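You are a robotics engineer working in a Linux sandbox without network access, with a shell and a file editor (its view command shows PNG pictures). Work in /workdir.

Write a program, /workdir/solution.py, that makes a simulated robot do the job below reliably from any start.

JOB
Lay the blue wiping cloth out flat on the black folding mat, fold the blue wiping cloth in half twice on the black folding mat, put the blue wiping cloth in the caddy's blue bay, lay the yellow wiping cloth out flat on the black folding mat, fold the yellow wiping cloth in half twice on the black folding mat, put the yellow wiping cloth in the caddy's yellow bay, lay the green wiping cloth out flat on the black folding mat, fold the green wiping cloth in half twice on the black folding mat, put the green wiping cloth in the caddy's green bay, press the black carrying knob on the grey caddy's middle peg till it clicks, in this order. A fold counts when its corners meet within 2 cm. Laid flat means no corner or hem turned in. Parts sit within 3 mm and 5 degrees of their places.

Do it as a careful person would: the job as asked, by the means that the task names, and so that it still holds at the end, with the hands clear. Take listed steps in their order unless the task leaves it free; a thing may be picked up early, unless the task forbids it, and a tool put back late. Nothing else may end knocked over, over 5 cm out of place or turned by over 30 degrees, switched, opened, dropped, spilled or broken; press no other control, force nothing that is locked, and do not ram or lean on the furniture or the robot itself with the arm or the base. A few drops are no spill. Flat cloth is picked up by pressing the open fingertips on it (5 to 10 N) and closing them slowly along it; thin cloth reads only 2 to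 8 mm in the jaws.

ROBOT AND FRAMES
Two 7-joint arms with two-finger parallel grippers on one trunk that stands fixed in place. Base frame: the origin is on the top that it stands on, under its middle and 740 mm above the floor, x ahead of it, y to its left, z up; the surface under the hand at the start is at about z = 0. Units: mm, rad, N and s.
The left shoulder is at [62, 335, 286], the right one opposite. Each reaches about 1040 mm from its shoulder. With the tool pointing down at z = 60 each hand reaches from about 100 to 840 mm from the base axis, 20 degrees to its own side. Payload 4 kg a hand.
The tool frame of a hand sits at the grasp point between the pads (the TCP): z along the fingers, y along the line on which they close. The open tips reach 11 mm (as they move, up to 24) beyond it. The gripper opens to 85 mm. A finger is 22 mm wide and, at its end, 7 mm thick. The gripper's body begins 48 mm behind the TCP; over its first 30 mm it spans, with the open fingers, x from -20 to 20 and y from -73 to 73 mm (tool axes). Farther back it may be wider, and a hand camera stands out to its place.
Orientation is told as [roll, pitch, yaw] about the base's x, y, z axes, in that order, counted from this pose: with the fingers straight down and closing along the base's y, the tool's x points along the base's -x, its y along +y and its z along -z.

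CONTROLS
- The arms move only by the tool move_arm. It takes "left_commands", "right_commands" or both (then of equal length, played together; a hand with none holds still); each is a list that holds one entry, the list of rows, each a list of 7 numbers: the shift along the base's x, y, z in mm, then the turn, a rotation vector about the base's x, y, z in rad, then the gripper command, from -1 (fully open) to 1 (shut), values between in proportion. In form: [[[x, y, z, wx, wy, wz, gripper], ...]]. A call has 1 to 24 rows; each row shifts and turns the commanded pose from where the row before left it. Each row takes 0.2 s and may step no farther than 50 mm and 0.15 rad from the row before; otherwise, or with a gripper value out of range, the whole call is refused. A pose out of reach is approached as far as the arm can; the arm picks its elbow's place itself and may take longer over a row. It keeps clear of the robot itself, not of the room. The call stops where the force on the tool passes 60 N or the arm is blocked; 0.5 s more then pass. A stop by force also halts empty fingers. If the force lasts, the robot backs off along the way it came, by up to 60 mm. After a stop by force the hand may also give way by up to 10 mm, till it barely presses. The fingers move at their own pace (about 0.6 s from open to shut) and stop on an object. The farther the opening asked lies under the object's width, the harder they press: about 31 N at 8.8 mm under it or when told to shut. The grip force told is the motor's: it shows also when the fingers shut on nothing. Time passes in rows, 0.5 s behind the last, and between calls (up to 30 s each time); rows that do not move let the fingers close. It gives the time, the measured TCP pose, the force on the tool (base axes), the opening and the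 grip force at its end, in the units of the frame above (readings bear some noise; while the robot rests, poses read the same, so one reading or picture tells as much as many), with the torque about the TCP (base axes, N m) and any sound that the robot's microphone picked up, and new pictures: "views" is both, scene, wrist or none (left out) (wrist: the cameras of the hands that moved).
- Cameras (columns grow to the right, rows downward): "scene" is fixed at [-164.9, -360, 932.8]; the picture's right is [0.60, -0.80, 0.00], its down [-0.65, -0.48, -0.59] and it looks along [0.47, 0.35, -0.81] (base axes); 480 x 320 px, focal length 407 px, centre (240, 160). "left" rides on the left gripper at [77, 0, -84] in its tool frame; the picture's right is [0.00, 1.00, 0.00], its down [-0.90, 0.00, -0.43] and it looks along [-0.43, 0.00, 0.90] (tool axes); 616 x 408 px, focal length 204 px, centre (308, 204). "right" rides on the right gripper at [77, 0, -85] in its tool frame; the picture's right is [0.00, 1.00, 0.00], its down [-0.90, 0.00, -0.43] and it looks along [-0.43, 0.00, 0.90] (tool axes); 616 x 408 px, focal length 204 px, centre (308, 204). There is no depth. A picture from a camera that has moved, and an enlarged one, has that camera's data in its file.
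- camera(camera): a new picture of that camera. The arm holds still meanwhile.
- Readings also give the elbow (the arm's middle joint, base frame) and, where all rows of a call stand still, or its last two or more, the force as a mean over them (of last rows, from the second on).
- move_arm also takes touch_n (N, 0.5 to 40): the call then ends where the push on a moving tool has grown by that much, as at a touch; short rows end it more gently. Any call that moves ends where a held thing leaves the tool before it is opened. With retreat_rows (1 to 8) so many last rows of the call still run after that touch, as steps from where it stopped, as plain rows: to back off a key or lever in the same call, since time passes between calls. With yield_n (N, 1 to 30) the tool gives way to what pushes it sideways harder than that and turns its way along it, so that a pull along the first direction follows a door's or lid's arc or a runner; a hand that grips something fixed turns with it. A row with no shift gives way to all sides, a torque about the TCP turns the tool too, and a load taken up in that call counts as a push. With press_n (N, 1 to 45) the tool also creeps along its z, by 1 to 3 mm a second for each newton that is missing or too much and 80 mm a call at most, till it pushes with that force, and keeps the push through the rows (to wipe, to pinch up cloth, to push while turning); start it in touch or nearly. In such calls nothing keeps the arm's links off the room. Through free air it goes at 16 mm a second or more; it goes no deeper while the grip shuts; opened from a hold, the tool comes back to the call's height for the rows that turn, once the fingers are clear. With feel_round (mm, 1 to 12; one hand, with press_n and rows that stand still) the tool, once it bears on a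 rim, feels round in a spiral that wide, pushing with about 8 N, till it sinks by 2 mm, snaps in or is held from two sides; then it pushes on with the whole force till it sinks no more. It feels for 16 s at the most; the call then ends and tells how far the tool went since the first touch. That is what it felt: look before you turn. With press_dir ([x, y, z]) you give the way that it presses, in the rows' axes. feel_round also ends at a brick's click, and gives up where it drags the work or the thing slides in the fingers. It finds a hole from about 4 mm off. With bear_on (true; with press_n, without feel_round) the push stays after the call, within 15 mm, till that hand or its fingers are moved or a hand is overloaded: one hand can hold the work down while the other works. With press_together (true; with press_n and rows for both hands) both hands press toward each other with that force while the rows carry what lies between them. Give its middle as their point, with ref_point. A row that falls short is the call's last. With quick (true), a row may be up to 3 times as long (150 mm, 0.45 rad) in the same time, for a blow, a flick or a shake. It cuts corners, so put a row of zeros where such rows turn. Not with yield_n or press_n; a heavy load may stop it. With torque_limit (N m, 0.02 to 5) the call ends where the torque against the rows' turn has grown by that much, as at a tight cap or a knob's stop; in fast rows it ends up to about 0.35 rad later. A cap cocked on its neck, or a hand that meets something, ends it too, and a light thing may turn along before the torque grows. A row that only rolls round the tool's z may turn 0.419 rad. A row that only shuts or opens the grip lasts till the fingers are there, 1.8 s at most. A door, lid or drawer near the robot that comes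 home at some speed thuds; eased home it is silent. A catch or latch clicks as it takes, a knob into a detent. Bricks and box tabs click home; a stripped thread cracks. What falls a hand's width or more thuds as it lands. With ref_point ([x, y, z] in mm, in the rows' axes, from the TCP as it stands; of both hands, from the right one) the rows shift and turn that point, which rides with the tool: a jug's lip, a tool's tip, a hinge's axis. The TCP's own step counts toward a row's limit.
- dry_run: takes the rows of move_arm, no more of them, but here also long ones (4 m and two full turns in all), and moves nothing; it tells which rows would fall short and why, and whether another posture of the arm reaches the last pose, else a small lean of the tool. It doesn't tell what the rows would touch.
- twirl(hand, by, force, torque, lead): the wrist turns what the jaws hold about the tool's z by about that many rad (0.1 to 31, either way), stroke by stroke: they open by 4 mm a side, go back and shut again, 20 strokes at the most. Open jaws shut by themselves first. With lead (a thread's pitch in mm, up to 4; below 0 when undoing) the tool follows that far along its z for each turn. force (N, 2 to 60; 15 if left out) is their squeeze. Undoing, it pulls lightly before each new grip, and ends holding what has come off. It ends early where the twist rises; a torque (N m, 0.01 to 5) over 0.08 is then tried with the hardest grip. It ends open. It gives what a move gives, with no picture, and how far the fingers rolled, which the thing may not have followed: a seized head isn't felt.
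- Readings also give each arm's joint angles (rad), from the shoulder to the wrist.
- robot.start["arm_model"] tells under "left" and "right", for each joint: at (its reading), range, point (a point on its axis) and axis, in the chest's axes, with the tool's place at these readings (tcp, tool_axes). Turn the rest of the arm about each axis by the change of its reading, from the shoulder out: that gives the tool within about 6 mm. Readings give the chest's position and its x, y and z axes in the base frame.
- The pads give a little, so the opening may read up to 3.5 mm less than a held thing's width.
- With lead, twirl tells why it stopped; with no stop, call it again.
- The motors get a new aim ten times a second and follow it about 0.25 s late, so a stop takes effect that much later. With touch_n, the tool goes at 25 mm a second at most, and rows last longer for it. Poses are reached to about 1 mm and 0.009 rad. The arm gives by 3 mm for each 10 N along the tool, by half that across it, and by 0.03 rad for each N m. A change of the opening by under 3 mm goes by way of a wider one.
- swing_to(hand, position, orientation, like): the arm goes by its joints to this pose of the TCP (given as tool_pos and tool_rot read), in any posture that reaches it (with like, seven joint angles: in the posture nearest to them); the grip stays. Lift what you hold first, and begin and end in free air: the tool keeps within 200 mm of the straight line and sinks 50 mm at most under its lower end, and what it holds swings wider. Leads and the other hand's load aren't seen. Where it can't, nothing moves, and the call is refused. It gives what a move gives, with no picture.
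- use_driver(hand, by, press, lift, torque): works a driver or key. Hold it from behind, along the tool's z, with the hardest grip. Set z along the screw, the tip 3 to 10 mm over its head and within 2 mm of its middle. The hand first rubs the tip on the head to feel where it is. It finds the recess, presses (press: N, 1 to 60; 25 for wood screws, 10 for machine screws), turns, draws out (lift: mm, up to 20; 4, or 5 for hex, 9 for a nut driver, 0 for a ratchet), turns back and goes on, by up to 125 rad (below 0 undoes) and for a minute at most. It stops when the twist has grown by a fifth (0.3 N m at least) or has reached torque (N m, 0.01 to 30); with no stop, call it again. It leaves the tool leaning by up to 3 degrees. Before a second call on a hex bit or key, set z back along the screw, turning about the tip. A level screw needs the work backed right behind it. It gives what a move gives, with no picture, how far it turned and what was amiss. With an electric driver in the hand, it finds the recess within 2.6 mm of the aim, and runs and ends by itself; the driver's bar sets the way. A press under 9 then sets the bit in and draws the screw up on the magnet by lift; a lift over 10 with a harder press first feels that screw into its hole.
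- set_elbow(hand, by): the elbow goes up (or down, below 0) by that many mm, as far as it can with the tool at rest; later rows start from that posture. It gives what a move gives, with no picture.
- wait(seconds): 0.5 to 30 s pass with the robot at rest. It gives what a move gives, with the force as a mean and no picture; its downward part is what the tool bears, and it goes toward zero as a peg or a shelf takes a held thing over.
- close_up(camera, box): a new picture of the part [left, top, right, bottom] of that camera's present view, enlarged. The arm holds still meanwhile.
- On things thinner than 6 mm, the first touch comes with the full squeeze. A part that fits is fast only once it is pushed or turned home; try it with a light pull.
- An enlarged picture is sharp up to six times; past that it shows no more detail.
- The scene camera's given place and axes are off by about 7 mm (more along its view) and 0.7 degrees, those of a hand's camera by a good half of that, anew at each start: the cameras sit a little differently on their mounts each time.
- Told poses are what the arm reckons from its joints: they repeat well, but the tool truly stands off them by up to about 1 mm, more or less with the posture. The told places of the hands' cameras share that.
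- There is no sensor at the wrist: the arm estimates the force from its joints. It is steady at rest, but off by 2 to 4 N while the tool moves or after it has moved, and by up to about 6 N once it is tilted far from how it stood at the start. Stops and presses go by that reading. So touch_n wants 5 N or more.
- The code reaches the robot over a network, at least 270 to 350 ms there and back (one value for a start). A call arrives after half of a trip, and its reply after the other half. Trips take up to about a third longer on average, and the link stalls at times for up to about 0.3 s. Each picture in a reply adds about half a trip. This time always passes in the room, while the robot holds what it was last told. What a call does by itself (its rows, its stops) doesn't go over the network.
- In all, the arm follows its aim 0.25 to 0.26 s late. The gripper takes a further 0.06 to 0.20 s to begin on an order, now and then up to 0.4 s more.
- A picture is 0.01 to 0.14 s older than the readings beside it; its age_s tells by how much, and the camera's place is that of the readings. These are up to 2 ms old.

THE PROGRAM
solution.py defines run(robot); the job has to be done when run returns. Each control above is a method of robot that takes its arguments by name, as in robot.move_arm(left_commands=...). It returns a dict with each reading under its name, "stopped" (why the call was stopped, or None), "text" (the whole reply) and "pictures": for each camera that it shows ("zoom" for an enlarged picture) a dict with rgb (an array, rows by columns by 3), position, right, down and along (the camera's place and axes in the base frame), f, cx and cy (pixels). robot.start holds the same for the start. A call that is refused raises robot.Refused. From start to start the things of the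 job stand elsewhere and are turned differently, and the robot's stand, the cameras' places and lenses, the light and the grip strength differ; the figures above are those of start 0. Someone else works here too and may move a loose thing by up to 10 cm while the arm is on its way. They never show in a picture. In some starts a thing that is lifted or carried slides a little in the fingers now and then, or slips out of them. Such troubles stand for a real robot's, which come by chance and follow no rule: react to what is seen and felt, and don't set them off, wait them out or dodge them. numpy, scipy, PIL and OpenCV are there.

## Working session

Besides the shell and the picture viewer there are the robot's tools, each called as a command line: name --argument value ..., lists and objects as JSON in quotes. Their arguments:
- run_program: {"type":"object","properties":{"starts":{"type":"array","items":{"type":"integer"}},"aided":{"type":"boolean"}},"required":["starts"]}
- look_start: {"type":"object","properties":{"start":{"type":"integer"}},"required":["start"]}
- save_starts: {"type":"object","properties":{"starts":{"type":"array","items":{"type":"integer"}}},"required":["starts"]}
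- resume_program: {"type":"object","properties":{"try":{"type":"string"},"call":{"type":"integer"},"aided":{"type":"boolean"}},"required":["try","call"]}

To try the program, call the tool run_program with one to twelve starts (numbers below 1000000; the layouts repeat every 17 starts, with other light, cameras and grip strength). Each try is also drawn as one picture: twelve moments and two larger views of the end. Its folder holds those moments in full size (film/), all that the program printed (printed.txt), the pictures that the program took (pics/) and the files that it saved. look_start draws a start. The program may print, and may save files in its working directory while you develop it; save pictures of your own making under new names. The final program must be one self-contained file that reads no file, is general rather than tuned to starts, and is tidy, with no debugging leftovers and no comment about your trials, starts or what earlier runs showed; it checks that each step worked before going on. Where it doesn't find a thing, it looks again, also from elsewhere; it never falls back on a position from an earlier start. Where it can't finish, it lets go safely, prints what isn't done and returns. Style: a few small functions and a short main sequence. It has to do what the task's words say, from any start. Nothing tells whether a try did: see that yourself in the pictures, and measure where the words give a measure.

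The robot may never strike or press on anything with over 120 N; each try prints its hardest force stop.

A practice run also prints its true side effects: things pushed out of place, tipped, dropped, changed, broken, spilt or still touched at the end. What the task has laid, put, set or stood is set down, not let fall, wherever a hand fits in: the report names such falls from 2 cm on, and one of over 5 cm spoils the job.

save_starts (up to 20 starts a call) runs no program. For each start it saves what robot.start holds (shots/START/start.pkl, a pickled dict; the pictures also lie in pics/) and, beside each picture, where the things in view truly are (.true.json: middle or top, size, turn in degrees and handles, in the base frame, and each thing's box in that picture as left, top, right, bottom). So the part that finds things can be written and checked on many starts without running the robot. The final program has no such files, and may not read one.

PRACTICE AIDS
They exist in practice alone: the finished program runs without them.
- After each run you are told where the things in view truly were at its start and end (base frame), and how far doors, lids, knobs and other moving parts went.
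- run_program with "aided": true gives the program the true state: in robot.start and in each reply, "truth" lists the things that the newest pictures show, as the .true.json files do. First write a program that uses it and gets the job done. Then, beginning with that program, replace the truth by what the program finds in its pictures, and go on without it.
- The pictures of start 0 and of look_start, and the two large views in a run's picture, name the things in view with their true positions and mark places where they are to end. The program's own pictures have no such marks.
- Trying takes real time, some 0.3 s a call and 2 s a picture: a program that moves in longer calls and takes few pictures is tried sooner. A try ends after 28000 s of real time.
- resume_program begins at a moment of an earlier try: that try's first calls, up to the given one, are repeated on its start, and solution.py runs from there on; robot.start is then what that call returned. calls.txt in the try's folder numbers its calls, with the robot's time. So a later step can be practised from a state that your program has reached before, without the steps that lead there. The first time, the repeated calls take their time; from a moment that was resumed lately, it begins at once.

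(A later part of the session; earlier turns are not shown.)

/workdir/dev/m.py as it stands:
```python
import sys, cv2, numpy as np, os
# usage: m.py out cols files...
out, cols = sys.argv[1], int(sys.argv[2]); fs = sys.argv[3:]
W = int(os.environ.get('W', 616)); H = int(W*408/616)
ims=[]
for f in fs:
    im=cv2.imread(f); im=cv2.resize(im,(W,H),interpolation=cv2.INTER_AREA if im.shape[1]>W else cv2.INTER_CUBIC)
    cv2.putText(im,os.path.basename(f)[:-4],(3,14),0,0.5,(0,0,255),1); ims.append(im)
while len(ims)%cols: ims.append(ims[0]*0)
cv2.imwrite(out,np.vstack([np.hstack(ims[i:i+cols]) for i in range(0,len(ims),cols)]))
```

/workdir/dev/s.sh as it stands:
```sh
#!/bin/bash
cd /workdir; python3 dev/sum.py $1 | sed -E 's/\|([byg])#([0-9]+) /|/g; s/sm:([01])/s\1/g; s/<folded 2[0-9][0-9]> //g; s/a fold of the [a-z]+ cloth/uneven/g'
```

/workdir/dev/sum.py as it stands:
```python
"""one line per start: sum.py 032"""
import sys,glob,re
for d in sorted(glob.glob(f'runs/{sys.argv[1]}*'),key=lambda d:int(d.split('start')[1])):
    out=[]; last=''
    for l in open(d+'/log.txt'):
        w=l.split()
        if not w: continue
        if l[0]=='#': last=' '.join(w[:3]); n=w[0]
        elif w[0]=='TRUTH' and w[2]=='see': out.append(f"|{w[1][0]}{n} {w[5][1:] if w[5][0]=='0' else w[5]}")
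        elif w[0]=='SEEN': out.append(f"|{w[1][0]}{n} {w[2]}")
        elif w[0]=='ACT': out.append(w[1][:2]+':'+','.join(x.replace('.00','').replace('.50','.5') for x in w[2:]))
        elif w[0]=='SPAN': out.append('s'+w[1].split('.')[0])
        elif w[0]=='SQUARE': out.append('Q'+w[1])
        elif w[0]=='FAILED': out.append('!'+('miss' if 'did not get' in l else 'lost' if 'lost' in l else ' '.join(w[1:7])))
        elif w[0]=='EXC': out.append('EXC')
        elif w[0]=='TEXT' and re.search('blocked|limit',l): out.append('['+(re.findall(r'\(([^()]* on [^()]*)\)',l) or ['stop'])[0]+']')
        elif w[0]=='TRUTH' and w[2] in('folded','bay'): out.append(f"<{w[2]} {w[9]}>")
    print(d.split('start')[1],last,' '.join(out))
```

```bash
cd /workdir && cat src/b_see.py src/c_look.py; cat dev/build.sh; cat dev/full.py; cat dev/vars.py; cat dev/proxy.py
```

```text
# ---------------------------------------------------------------- seeing

class Plan:
    """A picture redrawn on a level plane, one pixel to the millimetre."""

    def __init__(self, picture, centre, half=260, z=4.0):
        self.picture, self.origin = picture, centre - half
        x, y = np.meshgrid(*(start + np.arange(2 * half) for start in self.origin))
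        self.points = np.dstack([x, y])
        rays = np.dstack([x, y, np.full_like(x, z)]) - picture["position"]
        slopes = rays @ np.c_[picture["right"], picture["down"]] / np.maximum(rays @ picture["along"], 1)[..., None]
        pixels = (picture["f"] * slopes + (picture["cx"] - 0.5, picture["cy"] - 0.5)).astype(np.float32)
        above_fingers = slopes[..., 1] < 0.16
        self.seen = ((pixels >= 0) & (pixels <= picture["rgb"].shape[1::-1])).all(2) & above_fingers
        rgb = cv2.remap(np.float32(picture["rgb"]), pixels, None, cv2.INTER_LINEAR, borderMode=cv2.BORDER_REPLICATE)
        rgb = cv2.GaussianBlur(rgb, (0, 0), 0.6)
        greys = rgb[self.seen & (np.ptp(rgb, axis=2) < 0.3 * rgb.max(2))]
        cast = np.median(greys / greys.mean(1, keepdims=True), axis=0) if len(greys) else 1.0
        self.rgb = np.float32(rgb / cast)
        self.hue, self.saturation, self.value = cv2.split(cv2.cvtColor(self.rgb, cv2.COLOR_RGB2HSV))

    def coloured(self, colour):
        low, high = HUES[colour]
        vivid = (self.saturation > 0.28) & (self.saturation * self.value > 14)
        return self.seen & vivid & (self.hue > low) & (self.hue < high)

    def dark(self):
        return self.seen & (self.value < 0.55 * np.percentile(self.value[self.seen], 75)) & (self.saturation < 0.3)

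    def outlines(self, mask, least):
        """The outlines of the patches of at least that area, largest first, anticlockwise in 1 mm steps."""
        mask = cv2.morphologyEx(np.uint8(mask), cv2.MORPH_CLOSE, np.ones((3, 3), np.uint8))
        mask = cv2.morphologyEx(mask, cv2.MORPH_OPEN, np.ones((3, 3), np.uint8))
        found = cv2.findContours(mask, cv2.RETR_EXTERNAL, cv2.CHAIN_APPROX_NONE)[0]
        rings = []
        for contour in sorted(found, key=cv2.contourArea, reverse=True):
            if cv2.contourArea(contour) > least:
                ring = gaussian_filter1d(contour[::-1, 0] + self.origin, 1.0, axis=0, mode="wrap")
                along = np.cumsum(length(ring - np.roll(ring, 1, 0)))
                rings.append(np.column_stack([np.interp(np.arange(along[-1]), along, part, period=along[-1])
                                              for part in ring.T]))
        return rings


class Box:
    """The smallest rectangle round some points; its first axis is the one nearest to x."""

    def __init__(self, points):
        angle = np.radians((cv2.minAreaRect(np.float32(points))[2] + 45) % 90 - 45)
        self.angle, self.axes = angle, np.array([heading(angle), across(heading(angle))])
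        local = points @ self.axes.T
        self.centre, self.size = (local.min(0) + local.max(0)) / 2 @ self.axes, np.ptp(local, axis=0)
        self.filled = area(points) / self.size.prod()

    def holds(self, points, margin=0.0):
        return (abs((points - self.centre) @ self.axes.T) < self.size / 2 + margin).all(-1)


def area(ring):
    return cv2.contourArea(np.float32(ring))


def find_mat(picture, centre):
    plan = Plan(picture, centre, z=2)
    dark = cv2.morphologyEx(np.uint8(plan.dark()), cv2.MORPH_OPEN, np.ones((9, 9), np.uint8))
    for ring in plan.outlines(dark, 25000):
        box = Box(cv2.convexHull(np.float32(ring))[:, 0])
        if SIDE + 20 < box.size.min() and box.size.max() < 420 and box.filled > 0.9:
            return box
    return None


def find_label(plan, colour):
    """The coloured square on the floor of a bay."""
    for ring in plan.outlines(plan.coloured(colour), 5000):
        box = Box(cv2.convexHull(np.float32(ring))[:, 0])
        if 100 < box.size.min() and box.size.max() < 125 and box.filled > 0.9:
            return box
    return None


def find_disc(plan, radius, darker, allowed):
    """The middle of the best round edge; of a dark thing, only the side away from the camera shows."""
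    light = cv2.GaussianBlur(np.log(plan.rgb.mean(2) + 10), (0, 0), 0.7)
    slope = np.dstack(np.gradient(light if darker else -light)[::-1])
    away = plan.points - plan.picture["position"][:2]
    total, count = 0.0, 0.0
    for way in map(heading, np.linspace(0, 2 * np.pi, 24, endpoint=False)):
        edge = (slope @ way) ** 3 / (length(slope) ** 3 + 0.012 ** 3) * plan.seen
        shows = (away @ way > -0.4 * length(away)) | (not darker)
        total += shows * cv2.warpAffine(edge, np.c_[np.eye(2), -radius * way], edge.shape)
        count += shows
    score = cv2.GaussianBlur(total / count, (0, 0), 0.8) * allowed
    dbg('disc', score.max())  #D
    if score.max() < 0.4:
        return None
    best = plan.points[np.unravel_index(score.argmax(), score.shape)]
    near = length(plan.points - best) < 3
    return np.average(plan.points[near], axis=0, weights=np.maximum(score[near], 0) ** 4)


def find_knob(picture, centre, half):
    plan = Plan(picture, centre, half, z=51)
    small, large = (cv2.getStructuringElement(cv2.MORPH_ELLIPSE, (size, size)) for size in (23, 71))
    value = cv2.GaussianBlur(plan.value, (0, 0), 1.5)
    spot = cv2.morphologyEx(value, cv2.MORPH_CLOSE, large) / (cv2.dilate(value, small) + 1) * plan.seen
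    spot *= cv2.blur(plan.saturation, (15, 15)) < 0.35
    dbg('spot', spot.max())  #D
    return find_disc(plan, 17.7, True, spot > max(1.2, spot.max() ** 0.6))


def find_peg(picture, centre, half):
    return find_disc(Plan(picture, centre, half, z=WALL), 11.6, False, True)


def fit_line(points):
    middle = points.mean(0)
    way = np.linalg.svd(points - middle, full_matrices=False)[2][0]
    way *= np.sign(way @ (points[-1] - points[0]))
    return middle, way, abs(cross(points - middle, way)).max()


def meeting_point(ring, index, offsets):
    """Where the outline's stretches on both sides of a point would meet, their directions, and how bent they are."""
    (p, u, bent_p), (q, v, bent_q) = (fit_line(ring.take(index + side * offsets, 0, mode="wrap")) for side in (1, -1))
    return p + u * cross(q - p, v) / max(cross(u, v), 0.1), u, v, max(bent_p, bent_q)


class Corner:
    """A bend in a cloth's outline, and how much it looks like one of the cloth's own corners."""

    def __init__(self, cloth, index, turns):
        ring = cloth.ring
        meeting, u, v, bent = meeting_point(ring, index, np.arange(3, 21))
        blunt, angle = length(ring - meeting).min(), np.degrees(np.arccos(np.clip(u @ v, -1, 1)))
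        self.index, self.point = index, meeting if blunt < 4 else ring[index]
        runs = [9 + np.argmax(np.r_[abs(turns.take(index + side * np.arange(9, 240), mode="wrap")) > 0.42, True])
                for side in (1, -1)]
        doubt = (min(abs(angle - 87) / 14, 2.0 if angle < 87 else 5.0) + max(blunt - 2, 0) / 3 + bent
                 + 8 * cloth.roughness(ring[index], 42) + 40 / (min(runs) + 20))
        self.trust = 1 / (1 + np.exp(doubt - 3))
        ideal, u, v, _ = meeting_point(ring, index, np.arange(45, 100))
        self.inward, near = unit(u + v), ring.take(index + np.arange(-60, 61), 0, mode="wrap")
        depths = (near - ideal) @ self.inward
        self.missing = depths.min()
        self.sharp = 68 < angle < 112 and blunt < 4 and self.missing < 11
        front = near[depths < self.missing + 7].mean(0)
        self.front = self.point if self.sharp else front - ((front - ideal) @ self.inward - self.missing) * self.inward
        self.ideal = self.point if self.sharp else ideal
        self.feat = [angle, blunt, self.missing, length(ideal - self.point)]  #D


class Cloth:
    """A cloth as seen from above."""

    def __init__(self, plan, ring):
        self.ring, self.box, self.spread = ring, Box(ring), area(ring) / SIDE ** 2
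        mask = cv2.fillPoly(np.zeros(plan.seen.shape, np.uint8), [np.int32(np.round(ring - plan.origin))], 1)
        self.centre = plan.points[mask > 0].mean(0)
        self.whole = plan.seen[cv2.dilate(mask, np.ones((5, 5))) > 0].all()
        weight, inner = np.float32(cv2.erode(mask, np.ones((3, 3)))), cv2.erode(mask, np.ones((7, 7))) > 0
        fine, coarse = (cv2.GaussianBlur(np.log(plan.rgb + 15) * weight[..., None], (0, 0), blur)[inner]
                        / cv2.GaussianBlur(weight, (0, 0), blur)[inner][:, None] for blur in (1.2, 4))
        self.creases = np.c_[plan.points[inner], abs(fine - coarse).max(1)]
        before, after = ring - np.roll(ring, 8, 0), np.roll(ring, -8, 0) - ring
        turns = np.arctan2(cross(before, after), (before * after).sum(1))
        self.corners = [Corner(self, i, turns) for i in np.flatnonzero(turns > 0.5)
                        if turns[i] >= turns.take(range(i - 9, i + 10), mode="wrap").max()]

    def farthest(self, way):
        return self.ring[(self.ring @ way).argmax()]

    def nearest(self, place):
        return self.ring[length(self.ring - place).argmin()]

    def roughness(self, place, radius):
        near = self.creases[length(self.creases[:, :2] - place) < radius, 2]
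        return np.percentile(np.r_[near, 1.0], 95)

    def shows_flap(self, corner):
        return self.roughness(corner.front, max(corner.missing, 14) + 8) > 0.065

    def dent(self, corners):
        """The deepest dent in the hems between these corners, as (depth, point, inward)."""
        dents = []
        for first, last in zip(corners, corners[1:] + corners[:1]):
            hem = np.roll(self.ring, -first.index, 0)[4:(last.index - first.index) % len(self.ring) - 3]
            inward = across(unit(last.point - first.point))
            for reach in (18, 30):
                depths = (hem[reach:-reach] - (hem[:-2 * reach] + hem[2 * reach:]) / 2) @ inward
                dents.append((depths.max(), hem[reach + depths.argmax()], inward))
        return max(dents, key=lambda dent: dent[0])

    def square(self):
        """The four corners, anticlockwise, if the cloth lies nearly open."""
        if self.spread < 0.72 or len(self.corners) < 4:
            return None
        best = max(itertools.combinations(self.corners, 4), key=lambda four: area([one.point for one in four]))
        points = np.array([corner.point for corner in best])
        sides = length(points - np.roll(points, 1, 0))
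        return list(best) if 180 < sides.min() and sides.max() < 256 and area(points) > 0.85 * area(self.ring) else None

    def grip(self, index):
        """Where to pinch the edge at this point of the outline, and which way the edge runs there."""
        middle, way, _ = fit_line(self.ring.take(range(index - 11, index + 12), 0, mode="wrap"))
        return middle + 18 * across(way), way


# ---------------------------------------------------------------- looking about

def look(hands, hand, centre, radius, level=0.0, height=306.0, turned=None, aside=0.0):
    """A picture from nearly straight above a place."""
    yaw = SIGN[hand] * (QUARTER * turned if turned else np.clip(SIGN[hand] * hands.aim[hand][3], 0.9, 4.75))
    place = centre + heading(yaw) * (77 - 0.3 * radius) + aside * X
    hands.travel(hand, np.minimum(place, (600, 410)), height, yaw)
    return hands.picture(hand, np.r_[centre, level], radius)


def search(what, places, find):
    """Looks at one place after the other till the thing is found."""
    for place in places:
        found = find(np.array(place, float))
        if found is not None:
            return found
    raise Failed(f"{what} was not found")


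def around(centre, reach):
    return [centre + reach * way for way in (0, X, -X, -Y, 0.3 * Y)]


def park(hands, hand):
    """Takes an empty hand up and to its own side of the work."""
    place, shoulder = np.array([420.0, 200.0 if hand == "left" else -400.0]), SHOULDER[hand][:2]
    if hands.aim[hand][2] < 100:
        hands.move({hand: [hands.to(hand, z=110)]})
    if length(hands.place("left") - hands.place("right")) < 190:
        hands.move({hand: [hands.to(hand, hands.place(hand) + 130 * SIGN[hand] * Y)]})
    if SIGN[hand] * (place - hands.place(hand))[1] > 1:
        yaw = hands.aim[hand][3] + bearing(place - shoulder) - bearing(hands.place(hand) - shoulder)
        hands.travel(hand, place, 200, yaw)


def calibrate(hands, hand, centre, radius, level, height, find):
    """Sees one thing from three poses, which tells how the camera sits on the hand."""
    terms, places = [], []
    for turned, aside in ((3, 0), (1, 0.35 * height), (1, -0.35 * height)):
        picture = look(hands, hand, centre, radius, level, height, turned, aside)
        found, eye = find(picture), picture["position"]
        if found is None:
            return None
        slope = (found - eye[:2]) / (eye[2] - level)
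        terms.append(np.c_[np.eye(2), np.c_[np.eye(2), slope] @ attitude(hands.measured(hand)).as_matrix()])
        places.append(found)
    solution = np.linalg.lstsq(np.vstack(terms), np.concatenate(places), rcond=None)[0]
    dbg('CALIB', hand, np.round(solution, 1).tolist().__str__())  #D
    if length(solution[2:]) > 30:
        return None
    hands.camera_error[hand][0] += solution[2:]
    return solution[:2]


def calibrate_near(hands, hand, mat):
    """Sees a corner of the mat from near by, where a camera that sits askew errs otherwise than from afar."""
    corner = mat.centre + mat.size / 2 @ mat.axes
    plan = Plan(look(hands, hand, corner, 22, 2, 80, 1), corner, 22, z=2)
    for ring in plan.outlines(plan.dark(), 100)[:1]:
        miss = ring.max(0) - corner
        dbg('NEAR', miss, corner)  #D
        if length(miss) < 10:
            hands.camera_error[hand][1] += attitude(hands.measured(hand)).inv().apply([*miss, 0])


class Bench:
    """Where the mat and the caddy stand."""

    def __init__(self, hands):
        self.hands = hands
        hands.swing("left", np.array([420.0, 220.0]), 280, QUARTER)
        hands.swing("right", np.array([400.0, -200.0]), 306, -QUARTER)
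        tag('mat')  #D
        rough = search("the mat", around(np.array([340.0, -100.0]), 90), self.see_mat)
        middle = search("the mat's middle", around(rough.centre, 20), lambda place: calibrate(
            hands, "right", place, 220, 2, 306, lambda picture: getattr(find_mat(picture, place), "centre", None)))
        self.mat = search("the mat", around(middle, 20), self.see_mat)
        self.work = self.mat.centre + np.clip([360, -85] - self.mat.centre, -12, [25, 10])
        dbg('MAT', self.mat.centre, self.mat.size)  #D
        calibrate_near(hands, "right", self.mat)
        park(hands, "right")
        tag('caddy')  #D
        self.caddy = search("the caddy", around(np.array([360.0, 220.0]), 80), self.see_caddy)
        search("the peg", around(self.caddy, 10), lambda place: calibrate(
            hands, "left", place, 40, WALL, 130, lambda picture: find_peg(picture, place, 40)))

    def straddles(self, place, way):
        """Whether fingers that close across this way would jam the cloth against the mat's edge."""
        return self.mat.holds(place + 28 * across(way)) != self.mat.holds(place - 28 * across(way))

    def see_mat(self, place):
        return find_mat(look(self.hands, "right", place, 240, turned=1), place)

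    def see_caddy(self, place):
        """The caddy's middle, which lies between the two bays that are farthest apart."""
        plan = Plan(look(self.hands, "left", place, 240, turned=1), place)
        labels = [find_label(plan, colour) for colour in HUES]
        if None in labels:
            return None
        pairs = itertools.combinations([label.centre for label in labels], 2)
        middle = np.mean(max(pairs, key=lambda pair: length(pair[0] - pair[1])), axis=0)
        self.bays = {colour: label.axes @ (label.centre - middle) for colour, label in zip(HUES, labels)}
        self.axes = labels[0].axes
        return middle

    def see_bay(self, colour, places, height=306.0):
        """A bay's label, which also tells where the caddy stands by now."""
        label = search(f"the {colour} bay", places, lambda place: find_label(
            Plan(look(self.hands, "left", place, 220, height=height, turned=1), place), colour))
        self.caddy, self.axes = label.centre - self.bays[colour] @ label.axes, label.axes
        return label

    def see_knob(self):
        """The knob, found from afar and then measured from near by."""
        def find(place):
            rough = find_knob(look(self.hands, "left", place, 230, turned=1), place, 230)
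            return None if rough is None else find_knob(look(self.hands, "left", rough, 55, 51, 150, 1), rough, 55)

        park(self.hands, "right")
        return search("the knob", around(self.caddy + 40 * X, 120), find)

    def see_peg(self):
        self.caddy = search("the peg", around(self.caddy, 70), lambda place: find_peg(
            look(self.hands, "left", place, 50, WALL, 130, 1), place, 50))
        return self.caddy

    def see_cloth(self, colour, place=None, radius=200):
        """The cloth, wherever it lies outside the caddy."""
        def find(place, radius=240, again=True):
            plan = Plan(look(self.hands, "right", place, radius), place, radius + 20)
            outside = abs(plan.points - self.caddy).max(2) > 160
            rings = plan.outlines(plan.coloured(colour) & outside, 1500)
            cloth = Cloth(plan, rings[0]) if rings else None
            return find(cloth.centre, again=False) if cloth and again and not cloth.whole else cloth

        park(self.hands, "left")
        elsewhere = around(self.mat.centre - 280 * Y, 100) + around(self.mat.centre, 100)
        return find(self.work if place is None else place, radius) or search(f"the {colour} cloth", elsewhere, find)
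#!/bin/bash
cd /workdir; cat src/[a-z]_*.py dev/vars.py $1 dev/proxy.py > solution.py; python3 -m py_compile solution.py && date
python3 /workdir/dev/lint.py
V['tmax']=1500; V['tries']=8

V = dict(colours=['blue', 'yellow', 'green'], rounds=20, tries=1, tmax=1000)
def _pick(*a): return a[_RNG.integers(len(a))]
def vary_lay():
    if _ST['t'] > V['tmax']: raise TimeoutError
    V['endz'] = 10; V['shake'] = 1; V['low'] = 60
def vary_fold():
    V['end']=20; V['pull']=_pick(1.5,3); V['nipz']=_pick(10,13); V['place']=_pick(56,42)


# ---- dev logging
import pickle as _pk, time as _tm, re as _re, traceback as _tb
_LOG = open('log.txt', 'w'); _REC = []; _ST = dict(n=0, tag='', name='blue', truth={}, t=0)
def _f(v):
    if isinstance(v, (np.ndarray, list, tuple)) and len(v) and not isinstance(v[0], (str, dict)):
        try: return str(np.round(np.asarray(v, float), 2 if np.abs(v).max() < 8 else 0).tolist()).replace('.0,', ',').replace('.0]', ']').replace(' ', '')
        except Exception: return str(v)
    return f'{v:.2f}' if isinstance(v, (float, np.floating)) else str(v)
def dbg(*a): print('  ', *map(_f, a), file=_LOG, flush=True)
def tag(t, name=None):
    _ST['tag'] = t
    if name: _ST['name'] = name
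def true(name):
    return next((t for n, t in _ST['truth'].items() if n.startswith(name)), None)
def tr(label):
    t = true(_ST['name'])
    if t and 'own_corners' in t:
        c = np.array(t['own_corners']); sp = max(np.linalg.norm(a - b) for a in c[:, :2] for b in c[:, :2])
        dbg('TRUTH', _ST['name'], label, c, 'open', t['lies_open'], 'top', int(t['top_z']), 'spread', int(sp), 'c', t['centre'], 't', int(_ST['t']))
    elif t: dbg('TRUTH', label, {k: v for k, v in t.items() if k not in ('box', 'size', 'name')})
class _Proxy:
    def __init__(s, robot):
        s.r = robot; s.start = robot.start; s.Refused = robot.Refused; s.t0 = _tm.time()
        _ST['truth'].update({t['name']: t for t in robot.start.get('truth') or []})
    def __getattr__(s, name):
        def call(**kw):
            _ST['n'] += 1; n = _ST['n']
            try: r = getattr(s.r, name)(**kw)
            except s.r.Refused as e:
                print(f'#{n} {name} REFUSED', str(e)[:300], file=_LOG, flush=True); raise
            _ST['truth'].update({t['name']: t for t in r.get('truth') or []}); _ST['t'] = r.get('t', _ST['t'])
            r2 = dict(r); r2['pictures'] = {}
            for c, pic in (r.get('pictures') or {}).items():
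                cv2.imwrite(f"c{n:03d}_{_ST['tag']}.jpg", pic['rgb'][:, :, ::-1], [1, 95]); r2['pictures'][c] = {k: v for k, v in pic.items() if k != 'rgb'}
            _REC.append((n, _ST['tag'], r2))
            hs = [h for h in ('left', 'right') if h + '_commands' in kw or kw.get('hand') == h]
            line = f"#{n} [{_tm.time() - s.t0:.0f}] t={_ST['t']} {name[:5]} {_ST['tag']} " + ' '.join(
                f"{h[0]}={_f(r[h + '_tool_pos'])} y{r[h + '_tool_rot'][2]:.1f} F{_f([int(x) for x in r[h + '_contact_force']])} o={r[h + '_opening']}/{r[h + '_finger_force']} e{_f(r[h + '_elbow'][:2])}" for h in hs)
            print(line, file=_LOG)
            for l in r['text'].split('\n'):
                if l.strip() and not _re.match(r'(left|right)_|t:|chest|taken|.*joints allow|.*has an f|stops so far|hardest press|.*changed by as much', l): print('   TEXT', l[:260], file=_LOG)
            _LOG.flush()
            return r
        return call
_run = run
def run(robot):
    global _RNG
    _RNG = np.random.default_rng(int(abs(sum(robot.start['left_tool_pos']) * 10 + sum(robot.start['right_tool_pos']) * 1000)))
    try: _run(_Proxy(robot))
    except TimeoutError: pass
    except Exception:
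        dbg('EXC', _tb.format_exc()); print(_tb.format_exc()[-400:])
    finally: _pk.dump(_REC, open('log.pkl', 'wb'))
```

```bash
cd /workdir && ls runs | grep '^091' ; dev/s.sh 091 2>&1 | cut -c1-260 | head -50
```

```text
091_start34
091_start35
091_start36
091_start37
091_start38
091_start39
091_start42
091_start43
091_start44
091_start46
091_start48
091_start49
34 #587 [3368] t=1619.6 |.40 li: s264 |.36 li: s158 |.38 li: s188 |.84 li: s178 |.93 Q3 li: s195 |.93 li: s209 |.90 li: s180 |.91 Q2 to:3,16,1 |.92 Q3 s1 |.98 Q4 fo:2 <folded 18> st: <bay 17> |.41 dr: |.65 li: s194 |.97 Q3 s0 |.97 Q4 s1 |1.00 Q4 fo:2 <folded 1
35 #547 [3126] t=1514.5 |.39 li: s184 |.79 li: s189 |.91 Q2 li: s195 |.96 li: s193 |.93 Q2 s1 |.96 Q3 sp:9,0.14 |.95 Q3 un:1,-9,0 |.95 Q2 un:3,7,0 |.95 Q2 s1 |.96 Q4 s0 |1.00 Q4 fo:2 <folded 10> st: <bay 14> |.47 dr: |.66 li: s183 |.80 Q2 li: s195 |.94 li: s19
36 #579 [2425] t=1503.4 |.44 li: s202 |.66 li: s177 |.92 Q3 li: s208 |.95 Q3 li: s153 |.91 Q2 s0 |.91 Q1 un:0,12,0 |.90 Q2 un:2,11,0 |.93 Q1 s1 |.97 Q2 s0 |.97 Q2 to:0,12,0 |.96 Q2 to:2,12,0 |.96 Q2 s0 |.96 Q2 li: s169 |.93 Q2 li: s184 |.95 Q3 s1 |.98 Q3 to:1,
37 #506 [2526] t=1376.1 |.41 li: s264 |.40 li: s151 |.34 li: s168 |.71 li: s191 |.95 Q4 s1 |.98 Q4 fo:2 <folded 9> st: <bay 9> |.41 dr: |.48 li: s191 |.87 li: !lost |.93 Q4 s1 |.84 Q2 li: s194 |.93 Q3 s1 |.95 Q4 sp:7,0.09 |.95 Q4 s0 |1.00 Q4 fo:2 <folded 7> st
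38 #483 [2478] t=1297.5 |.40 li: s191 |.85 Q4 li: s197 |.97 Q3 s0 |.98 Q4 s1 |1.00 Q4 fo:2 <folded 10> st: <bay 22> |.32 dr: |.62 li: !lost |.49 li: s149 |.82 Q3 li: s206 |.80 li: s199 |.98 Q4 s0 |1.00 Q4 fo:2 <folded 8> st: <bay 13> |.40 dr: |.64 li: s178 |.8
39 #549 [3043] t=1538.2 |.42 li: s264 |.45 li: s127 |.69 li: s187 |.93 Q4 s1 |.95 Q4 s0 |.96 Q3 sp:8,0.06 |.98 Q4 fo:2 <folded 11> st: <bay 59> |.33 dr: |.67 li: s195 |.98 Q4 s1 |.99 Q4 fo:2 <folded 9> st: [upper arm on something outside] !a move was stopped: 
42 #575 [2952] t=1507.7 |.44 li: s132 |.71 li: s190 |.95 Q3 s1 |.95 Q3 s0 |.99 Q4 fo:2 <folded 14> st: <bay 19> |.35 dr: |.75 li: !lost |.42 li: !lost |.59 li: !lost |.31 li: !lost |.29 li: !lost |.23 li: !lost |.32 li: !lost |.29 li: [stop] !a move was stoppe
43 #393 [2032] t=1093.8 |.39 li: s187 |.71 li: s198 |.91 Q4 li: s181 |.95 Q3 li: s196 |.97 Q3 s0 |1.00 Q3 to:2,11,1 |1.00 Q4 fo:2 <folded 7> st: <bay 7> |.42 dr: |.64 li: s196 |.96 Q4 s1 |1.00 Q4 fo:2 <folded 14> st: <bay 14> |.42 dr: |.42 li: s123 |.88 Q4 li:
44 #558 [2916] t=1514.3 |.41 li: s206 |.62 li: s190 |.89 Q2 li: s183 |.95 Q2 li: s191 |.98 Q3 s0 |1.00 Q4 fo:2 <folded 6> st: <bay 7> |.42 dr: |.72 li: s194 |.92 Q3 s1 |.96 Q3 s0 |1.00 Q4 fo:2 <folded 10> st: <bay 9> |.40 dr: |.50 li: s151 |.56 li: s193 |.92 Q
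46 #596 [3563] t=1664.4 |.41 li: s264 |.35 li: s216 |.64 li: s196 |.98 Q4 s0 |1.00 Q4 fo:2 <folded 7> st: <bay 6> |.47 dr: |.55 li: !miss |.56 li: s200 |.96 Q4 s1 |1.00 Q4 fo:2 <folded 7> st: <bay 5> |.39 dr: |.45 li: !lost |.39 li: s179 |.73 li: s194 |.93 Q4 
48 #539 [2777] t=1500.7 |.40 li: s131 |.71 li: s204 |.96 Q3 s1 |.98 Q3 to:1,-7,1 |.98 Q3 s1 |.98 Q3 un:1,-4,1 |.97 Q3 s1 |.98 Q3 li: s210 |.94 Q3 s1 |.99 Q4 fo:2 <folded 9> st: <bay 12> |.39 dr: |.54 li: s193 |.94 Q3 s1 |.95 Q3 sp:7,0.11 |.97 Q3 s0 |.99 Q4 fo:
49 #472 [2435] t=1287.4 |.34 li: s264 |.28 li: s264 |.42 li: s208 |.91 Q4 s1 |.98 Q4 fo:2 <folded 26> st: <bay 32> |.45 dr: |.75 li: s184 |.92 Q3 s0 |.97 Q4 sp:7,0.04 |.98 Q4 fo:2 <folded 17> st: <bay 20> |.42 dr: |.49 li: s264 |.46 li: s160 |.39 li: s161 |.59
```

```bash
cd /workdir && echo 37; tail -40 runs/091_start37/log.txt | cut -c1-200 | head -42; echo 39; grep -n -B3 -A2 -i "stopped" runs/091_start39/log.txt | cut -c1-220 | head -30; echo 42; grep -n -B3 -A2 -i "stopped.*force\|passed 60\|60 N" runs/091_start42/log.txt | cut -c1-220 | head -20
```

```text
37
#483 [2491] t=1331.6 close knob 
   spot 1.98
   disc 0.61
   KNOB [212,384]
   TRUTH knob {'centre': [442.0, 233.0, 29.0], 'yaw': 84.0, 'tilt': 0, 'foot_top_z': [4.0, 54.0]}
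#484 [2492] t=1333.7 move_  l=[218,378,84] y1.5 F[0,0,1] o=55.9/0.2 e[227,293]
#485 [2494] t=1336.3 move_  l=[220,379,62] y1.5 F[-1,0,0] o=55.9/0.1 e[263,284]
#486 [2495] t=1338.1 move_  l=[219,378,62] y1.5 F[0,0,0] o=0.0/17.7 e[262,283]
#487 [2497] t=1339.6 move_  l=[216,379,133] y1.5 F[0,0,-1] o=0.0/17.7 e[131,320]
#488 [2499] t=1342.3 move_  l=[218,377,232] y1.5 F[-1,0,0] o=55.9/0.1 e[70,334]
#489 [2501] t=1345.1 move_ knob l=[400,254,329] y1.6 F[-3,1,0] o=55.9/0.1 e[104,327]
#490 [2501] t=1345.1 close knob 
   spot 2.18
   disc 0.59
#491 [2504] t=1348.3 move_ knob l=[216,160,174] y1.6 F[0,0,0] o=55.9/0.0 e[72,330]
#492 [2504] t=1348.3 close knob 
   spot 2.05
   disc 0.43
   KNOB [210,139]
   TRUTH knob {'centre': [442.0, 233.0, 29.0], 'yaw': 84.0, 'tilt': 0, 'foot_top_z': [4.0, 54.0]}
#493 [2506] t=1350.7 move_  l=[210,134,85] y1.6 F[0,0,0] o=55.9/0.1 e[181,190]
#494 [2507] t=1352.6 move_  l=[211,135,64] y1.6 F[0,0,1] o=55.9/0.0 e[190,171]
#495 [2508] t=1354.1 move_  l=[210,134,63] y1.6 F[0,1,1] o=0.0/15.4 e[191,170]
#496 [2510] t=1355.6 move_  l=[209,135,133] y1.6 F[0,0,-2] o=0.0/15.8 e[154,233]
#497 [2512] t=1358.4 move_  l=[209,135,233] y1.6 F[-1,0,0] o=55.9/0.0 e[105,293]
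#498 [2514] t=1361.1 move_ knob l=[400,252,330] y1.6 F[-1,2,1] o=55.9/0.1 e[100,325]
#499 [2515] t=1361.1 close knob 
   spot 2.14
   disc 0.66
#500 [2518] t=1366.1 move_ knob l=[223,403,172] y1.6 F[-1,0,0] o=55.9/0.0 e[65,334]
#501 [2519] t=1366.1 close knob 
   spot 1.99
   disc 0.60
   KNOB [212,383]
   TRUTH knob {'centre': [442.0, 233.0, 29.0], 'yaw': 84.0, 'tilt': 0, 'foot_top_z': [4.0, 54.0]}
#502 [2520] t=1368.2 move_  l=[218,378,84] y1.5 F[0,0,1] o=55.5/0.1 e[224,286]
#503 [2522] t=1370.4 move_  l=[219,376,61] y1.5 F[0,0,1] o=55.9/0.1 e[261,270]
#504 [2523] t=1371.9 move_  l=[219,376,62] y1.5 F[0,0,1] o=0.0/16.3 e[259,272]
#505 [2524] t=1373.4 move_  l=[217,377,133] y1.5 F[0,0,-2] o=0.0/16.3 e[131,316]
#506 [2526] t=1376.1 move_  l=[218,376,232] y1.5 F[0,0,0] o=55.9/0.0 e[68,333]
39
391-   TRUTH yellow laid [[341,396,7],[330,398,8],[339,401,5],[341,400,6]] open 0.26 top 20 spread 11 c [279,344,7] t 747
392-#268 [1360] t=750.1 move_  l=[278,271,87] y-3.1 F[0,0,-2] o=0.0/23.8 e[207,372]
393-   TEXT the left upper arm leant on something, up to 40 N
394:   TEXT stopped in row 7 (left hand): the arm was blocked (upper arm on something outside); the commanded pose is now the measured one
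395:   FAILED a move was stopped: stopped in row 7 (left hand): the arm was blocked (upper arm on something outside); the commanded pose is now the measured one
396-#269 [1362] t=753.3 move_  l=[278,271,187] y-3.1 F[0,0,0] o=44.0/0.2 e[73,348]
397-#270 [1367] t=759.5 swing yellow_back l=[361,268,330] y1.6 F[1,0,0] o=44.0/0.0 e[88,332]
--
780-   TRUTH yellow laid [[338,398,9],[323,395,14],[324,396,16],[329,401,5]] open 0.27 top 23 spread 15 c [272,341,8] t 1490
781-#533 [2938] t=1493.2 move_  l=[277,270,87] y-3.1 F[1,0,0] o=0.0/21.5 e[204,372]
782-   TEXT the left upper arm leant on something, up to 50 N
783:   TEXT stopped in row 7 (left hand): the arm was blocked (upper arm on something outside); the commanded pose is now the measured one
784:   FAILED a move was stopped: stopped in row 7 (left hand): the arm was blocked (upper arm on something outside); the commanded pose is now the measured one
785-#534 [2940] t=1496.5 move_  l=[277,270,186] y3.1 F[2,-1,-2] o=44.0/0.0 e[74,349]
786-#535 [2945] t=1502.5 swing yellow_back l=[361,267,330] y1.6 F[1,-2,0] o=44.0/0.1 e[89,334]
42
369-#248 [1108] t=643.4 move_  l=[444,-30,27] y-2.5 F[-3,-1,7] o=2.5/11.2 e[327,157] r=[349,-127,31] y1.1 F[2,0,7] o=2.5/34.5 e[229,-157]
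370-   PINCHED [2.5,2.5] [11,34]
371-#249 [1118] t=645.8 move_  l=[416,-24,202] y-2.3 F[0,0,1] o=2.5/11.0 e[246,209] r=[334,-142,186] y1.3 F[2,0,1] o=1.1/34.3 e[117,-245]
372:   TEXT stopped in row 8 (right hand): the force on the tool passed its limit at 60 N (the readings are from after the stop); the commanded pose is now the measured one
373:   FAILED a move was stopped: stopped in row 8 (right hand): the force on the tool passed its limit at 60 N (the readings are from after the stop); the commanded pose is now the measured one
374-#250 [1123] t=647.4 move_  l=[416,-23,92] y-2.3 F[0,-2,1] o=2.5/11.4 e[282,174] r=[334,-144,93] y1.3 F[0,0,4] o=1.1/34.1 e[171,-187]
375-#251 [1132] t=651.0 move_  l=[416,-24,44] y-2.3 F[0,0,1] o=2.5/10.8 e[301,157] r=[334,-141,45] y1.3 F[1,0,2] o=1.1/33.6 e[208,-161]
```

```bash
cd /workdir && dev/s.sh 091 2>&1 | grep -E '^(36|42|35) ' | cut -c1-1300; ls runs/091_start42/c*_see.jpg | head -40 | tr '\n' ' '; W=500 python3 dev/m.py v/a.png 3 runs/091_start37/c490_knob.jpg runs/091_start37/c492_knob.jpg runs/091_start37/c501_knob.jpg
```

```text
35 #547 [3126] t=1514.5 |.39 li: s184 |.79 li: s189 |.91 Q2 li: s195 |.96 li: s193 |.93 Q2 s1 |.96 Q3 sp:9,0.14 |.95 Q3 un:1,-9,0 |.95 Q2 un:3,7,0 |.95 Q2 s1 |.96 Q4 s0 |1.00 Q4 fo:2 <folded 10> st: <bay 14> |.47 dr: |.66 li: s183 |.80 Q2 li: s195 |.94 li: s194 |.95 Q3 li: s201 |.97 Q4 s1 |.98 Q4 fo:2 <folded 8> st: <bay 85> !the yellow cloth does not lie |.41 li: s219 |.51 li: s156 |.44 li: s225 |.33 li: s188 |.42 li: s167 |.36 dr: |.30 li: s143 |.38 li: s205 |.68 li: s127 |.82 Q1 li: s176 |.87 li: s155 |.89 li: s149 |.88
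36 #579 [2425] t=1503.4 |.44 li: s202 |.66 li: s177 |.92 Q3 li: s208 |.95 Q3 li: s153 |.91 Q2 s0 |.91 Q1 un:0,12,0 |.90 Q2 un:2,11,0 |.93 Q1 s1 |.97 Q2 s0 |.97 Q2 to:0,12,0 |.96 Q2 to:2,12,0 |.96 Q2 s0 |.96 Q2 li: s169 |.93 Q2 li: s184 |.95 Q3 s1 |.98 Q3 to:1,13,1 |.98 Q3 s1 |.97 Q3 un:1,11,0 |.97 Q3 s1 |.97 Q3 li: s209 !the blue cloth would not lie |.96 Q3 to:1,13,1 |.97 Q3 s1 |.97 Q3 un:1,11,0 |.98 Q3 s1 |.98 Q3 li: s204 |.92 Q3 to:1,12,1 |.92 Q2 s0 |.98 Q3 sp:8,0.05 |.99 Q3 s1 |1.00 Q3 un:1,12,0 |.99 Q3 s1 |.99 Q3 li: s207 |.96 Q3 li: s190 |.92 Q2 to:3,13,1 |.92 Q2 s1 |.96 Q2 un:3,10,1 |.98 Q3 s1 |.99 Q3 li: !lost |.90 Q1 li: s122 |.91 Q4 li: !lost !the blue cloth would not lie |.51 li: s264 |.49 li: s139 |.60 li: s183 |.83 Q3 li: s154 !lost |.31 li: s203 |.76 Q3 li: s193 |.86 Q4 s1 |.93 Q4 s0 |.94
42 #575 [2952] t=1507.7 |.44 li: s132 |.71 li: s190 |.95 Q3 s1 |.95 Q3 s0 |.99 Q4 fo:2 <folded 14> st: <bay 19> |.35 dr: |.75 li: !lost |.42 li: !lost |.59 li: !lost |.31 li: !lost |.29 li: !lost |.23 li: !lost |.32 li: !lost |.29 li: [stop] !a move was stopped: stopped in |.31 li: s158 |.49 li: s143 |.84 Q3 li: s195 |.92 Q4 s1 |.99 Q4 fo:2 <folded 29> st: <bay 28> |.41 dr: !miss |.43 dr: |.63 li: s201 |.92 Q4 s1 |1.00 Q4 fo:2 <folded 6> st: <bay 58> !the green cloth does not lie |.24 dr: |.38 li: s144 |.43 li: s206 |.91 Q3 s1 |.97 Q3 to:3,12,1 |.97 Q3 s0 |.95 Q3 s1 |.97 Q3 un:3,10,0 |.98
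runs/091_start42/c028_blue_see.jpg runs/091_start42/c045_blue_see.jpg runs/091_start42/c060_blue_see.jpg runs/091_start42/c070_blue_see.jpg runs/091_start42/c079_blue_see.jpg runs/091_start42/c146_yellow_see.jpg runs/091_start42/c148_yellow_see.jpg runs/091_start42/c155_yellow_see.jpg runs/091_start42/c167_yellow_see.jpg runs/091_start42/c179_yellow_see.jpg runs/091_start42/c192_yellow_see.jpg runs/091_start42/c204_yellow_see.jpg runs/091_start42/c217_yellow_see.jpg runs/091_start42/c231_yellow_see.jpg runs/091_start42/c243_yellow_see.jpg runs/091_start42/c256_yellow_see.jpg runs/091_start42/c271_yellow_see.jpg runs/091_start42/c286_yellow_see.jpg runs/091_start42/c299_yellow_see.jpg runs/091_start42/c309_yellow_see.jpg runs/091_start42/c374_green_see.jpg runs/091_start42/c376_green_see.jpg runs/091_start42/c382_green_see.jpg runs/091_start42/c384_green_see.jpg runs/091_start42/c386_green_see.jpg runs/091_start42/c393_green_see.jpg runs/091_start42/c407_green_see.jpg runs/091_start42/c417_green_see.jpg runs/091_start42/c497_green_see.jpg runs/091_start42/c506_green_see.jpg runs/091_start42/c521_green_see.jpg runs/091_start42/c535_green_see.jpg runs/091_start42/c545_green_see.jpg runs/091_start42/c551_green_see.jpg runs/091_start42/c560_green_see.jpg runs/091_start42/c569_green_see.jpg runs/091_start42/c575_green_see.jpg 
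```

View /workdir/v/a.png

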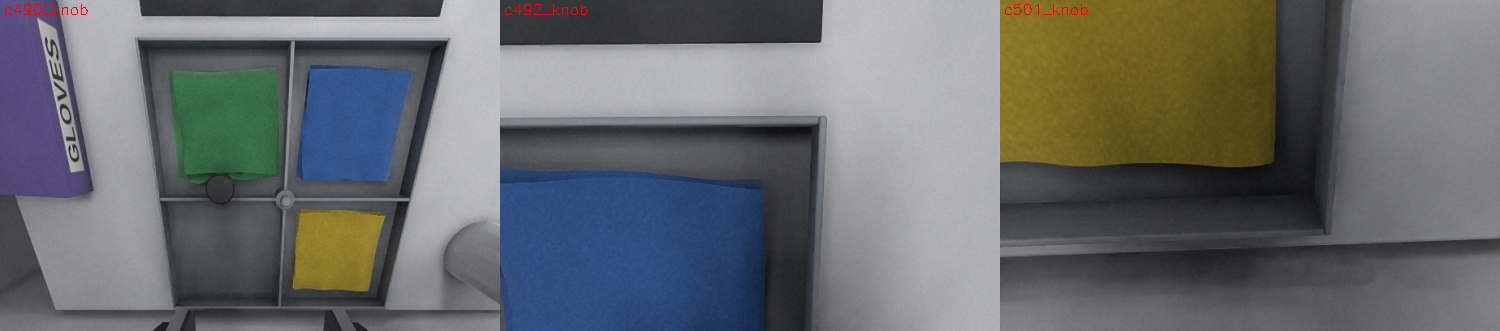

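```bash
cd /workdir && cat dev/t16.py | head -40; python3 dev/t16.py 091 | cut -c1-230
```

```text
import glob,sys,numpy as np
def f(v): return ','.join(map(str,np.round(v).astype(int)))
for d in sorted(sum((glob.glob(f'runs/{a}*') for a in sys.argv[1:]),[])):
    k=0
    for l in open(d+'/log.txt'):
        w=l.split() or ['']
        if 'TRUTH knob' in l: continue
        if 'ACT fold' in l: k=1
        if 'FAILED' in l: k=0
        if k and 'TRUTH' in l: c=np.array(eval(w[3]),float)
        if k==1 and 'TRUTH' in l and w[2]=='up': u=c
        if k==1 and 'TRUTH' in l and w[2]=='folded':
            o=np.argsort(c[:,1]); r=sorted(o[:2],key=lambda i:-u[i,0]); le=sorted(o[2:],key=lambda i:-u[i,0]); order=[le[0],le[1],r[1],r[0]]; k=2
            e=c[order]; out=[d[6:8]+':'+d.split('start')[1],'f1 L',f((e[1]-e[0])[:2]),'R',f((e[2]-e[3])[:2])]; nc=0; continue
        if k==2 and w[0]=='CORNER': seen=np.array(eval(w[1]))
        if k==2 and 'TRUTH' in l:
            e=c[order]
            if w[2]=='corner':
                out+=['see',f(seen-(e[2:] if nc==0 else e[:2]).mean(0)[:2])]+(['R',f(e[2]-e[3])] if nc==0 else []); nc+=1
            if w[2]=='clamp': out+=['cl',f(e[2:].mean(0)[:2]-seen),'R',f(e[2]-e[3])]
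            if w[2] in('end','folded'): out+=['|',f(e[2:].mean(0)-e[:2].mean(0))]
            if w[2]=='folded': print(*out,'R',f(e[2]-e[3]),'=',int(np.linalg.norm(c[:,None]-c,axis=2).max())); k=0
91:34 f1 L -9,-6 R -13,-1 see -4,0 R -14,-1,4 cl -4,7 R -9,0,5 see 1,-2 | 6,-11,26 | 8,1,8 | 8,1,8 R -11,15,-13 = 22
91:34 f1 L -3,0 R -5,-4 see 0,-3 R -2,-4,0 cl -6,8 R -3,-5,5 see 1,-2 | 2,-18,28 | 0,-1,7 | 0,-2,6 R -1,10,-1 = 10
91:34 f1 L -5,4 R -3,4 see 4,-2 R -3,3,-1 cl -10,9 R -3,4,3 see 1,0 | -2,-17,26 | -5,-4,4 | -5,-4,4 R 0,2,-1 = 8
91:34 f1 L -3,-2 R -5,-2 see 2,2 R -2,-2,1 cl -7,11 R 0,8,9 see 2,-2 | 4,-12,24 | 0,-2,2 | 0,-2,2 R 0,4,-3 = 5
91:35 f1 L -5,2 R -7,-3 see -1,-1 R 0,-2,0 cl -5,4 R 0,-3,0 see 0,2 | 2,-26,30 | -1,-6,16 | -2,-6,14 R 0,5,-1 = 17
91:35 f1 L -9,1 R -2,1 see 0,-1 R -1,0,0 cl -6,6 R -2,-1,5 see -1,1 | 0,-20,28 | 0,-2,14 | 0,-2,14 R -1,2,0 = 16
91:37 f1 L 2,3 R -4,2 see 6,2 R -3,1,5 cl -15,3 R -2,0,10 see 2,2 | -6,-14,30 | -7,-2,11 | -8,0,8 R 0,7,-7 = 14
91:37 f1 L -3,5 R -4,6 see 4,0 R -1,5,0 cl -9,8 R 0,6,3 see 3,5 | 1,-6,28 | -2,5,4 | -3,4,2 R 2,1,0 = 8
91:37 f1 L 5,5 R -5,-5 see 2,3 R -3,-6,4 cl -8,8 R -3,6,19 see 6,5 | 4,-4,29 | 0,8,4 | 0,8,4 R 5,15,-8 = 18
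91:38 f1 L -6,-6 R 0,-3 see 1,-3 R 0,-4,1 cl -8,9 R -1,-4,6 see 3,0 | 3,-11,22 | 2,-1,2 | 0,-2,2 R 3,10,-1 = 10
91:38 f1 L -1,-4 R -4,-1 see -2,-3 R -1,-2,0 cl -5,9 R -4,-2,3 see 1,0 | 4,-15,26 | 4,0,8 | 4,1,8 R 0,8,0 = 10
91:38 f1 L -5,3 R -3,3 see 0,-4 R 0,3,1 cl -8,6 R -3,2,5 see 0,0 | 0,-16,26 | 0,-1,12 | 0,0,10 R 2,6,-1 = 12
91:39 f1 L -10,-10 R 4,0 see -2,1 R 3,0,1 cl -4,4 R 2,1,-5 see 2,2 | 6,-19,27 | 4,6,4 | 5,4,2 R 0,-4,2 = 11
91:39 f1 L -4,0 R -6,-3 see -4,-4 R -3,-3,0 cl -6,10 R -3,-1,6 see 0,-1 | 2,-12,23 | 0,-4,2 | -1,-4,2 R -2,8,-2 = 9
91:39 f1 L -3,-3 R -12,-5 see -6,-3 R -12,-6,-1 cl 0,11 R -6,-6,9 see 1,0 | 6,-12,26 | 6,0,8 | 5,0,6 R -5,11,-5 = 13
91:39 f1 L -2,4 R -6,12 see 0,-6 R -3,11,0 cl -8,8 R -2,3,-2 see -2,0 | -1,-16,22 | -2,-10,9 | -2,-9,8 R -1,-1,-1 = 13
91:42 f1 L -5,6 R -3,15 see 4,-10 R -9,17,11 cl -8,16 R -1,19,3 see -2,1 | -3,-12,18 | -5,-10,6 | -6,-9,6 R -2,-5,-13 = 15
91:42 f1 L -10,-9 R -3,-11 see 0,-3 R -4,-12,2 cl -8,7 R -3,-8,13 see -6,-6 | -4,-20,27 | -8,-11,12 | -8,-10,6 R 1,21,-3 = 30
91:42 f1 L -5,-1 R -5,-1 see -2,0 R -4,-1,-2 cl -4,9 R -4,-2,4 see 0,-3 | 6,-14,26 | 3,1,4 | 3,1,4 R -3,3,-1 = 7
91:43 f1 L -1,5 R 1,7 see -1,-2 R 0,6,1 cl -8,10 R -1,10,5 see -2,4 | -4,-8,22 | -4,2,2 | -4,2,2 R 2,-1,-5 = 9
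91:43 f1 L -16,-4 R -5,-8 see -2,-4 R -1,-9,0 cl -5,8 R -2,-6,10 see -6,0 | -4,-16,26 | -6,-4,2 | -6,-4,2 R 0,14,-2 = 14
91:43 f1 L -3,6 R -4,5 see 3,1 R -4,6,1 cl -10,8 R -1,9,6 see -2,4 | -2,-9,26 | -6,1,4 | -7,0,4 R 0,3,-7 = 11
91:44 f1 L -4,-2 R -10,1 see -4,-1 R -5,0,0 cl -7,7 R -4,2,6 see -4,-2 | -2,-16,26 | -2,-2,8 | -2,-1,6 R -3,3,0 = 8
91:44 f1 L -1,8 R -2,10 see -1,-6 R -2,13,-1 cl -4,8 R -1,5,-5 see -1,2 | 4,-12,26 | 2,-4,14 | 2,-4,12 R -1,-5,-2 = 14
91:44 f1 L -11,-5 R -3,-4 see -5,0 R -6,-5,2 cl -1,8 R -2,-4,7 see -6,-4 | -1,-18,28 | -2,-6,7 | -4,-8,8 R 1,13,-13 = 22
91:46 f1 L -3,3 R -2,3 see 4,1 R -1,2,5 cl -6,8 R 3,5,5 see 2,4 | 2,-3,20 | 0,4,2 | -1,4,2 R 4,3,-2 = 7
91:46 f1 L -5,-7 R -1,-2 see 2,2 R 1,-3,4 cl -8,12 R 3,2,9 see 3,5 | 5,-5,23 | 0,2,10 | 1,2,5 R 1,7,0 = 8
91:46 f1 L -5,5 R -2,1 see 3,2 R -2,1,4 cl -8,8 R 1,1,5 see 2,4 | 2,-6,23 | -2,0,5 | -2,0,4 R 2,4,-5 = 8
91:46 f1 L -22,17 R -6,-1 see 0,3 R -3,0,0 cl -10,3 R -3,0,0 see -4,12 | -3,-4,30 | -4,14,9 | -3,15,4 R -1,1,-1 = 27
91:48 f1 L -10,2 R 1,-1 see 2,-2 R -2,2,6 cl -6,6 R -2,5,8 see -2,0 | -2,-17,26 | -3,-4,12 | -4,-4,10 R 0,6,-9 = 18
91:48 f1 L 0,6 R -3,3 see 2,-2 R -2,3,0 cl -6,6 R -1,3,1 see 4,4 | 5,-8,21 | 5,6,6 | 4,7,5 R 0,0,-3 = 12
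91:48 f1 L -4,-4 R -5,4 see 1,-2 R -2,3,0 cl -4,6 R -1,4,5 see 5,4 | 4,-14,30 | 0,0,12 | 0,1,10 R 1,2,0 = 10
91:49 f1 L -11,-5 R 1,-6 see 2,3 R -1,-6,7 cl -12,10 R 2,0,10 see -4,0 | -4,-21,28 | -6,-11,5 | -8,-11,4 R 7,18,-1 = 26
91:49 f1 L -5,-9 R -6,-9 see -2,-4 R -3,-11,0 cl -4,10 R -3,-9,10 see 3,8 | 4,-12,24 | 4,1,4 | 3,1,4 R 2,17,0 = 17
91:49 f1 L 3,-4 R -2,4 see 2,0 R -2,5,9 cl -6,8 R 0,10,6 see 0,5 | 3,-7,21 | 1,6,4 | 2,8,2 R 0,-1,-3 = 9
```

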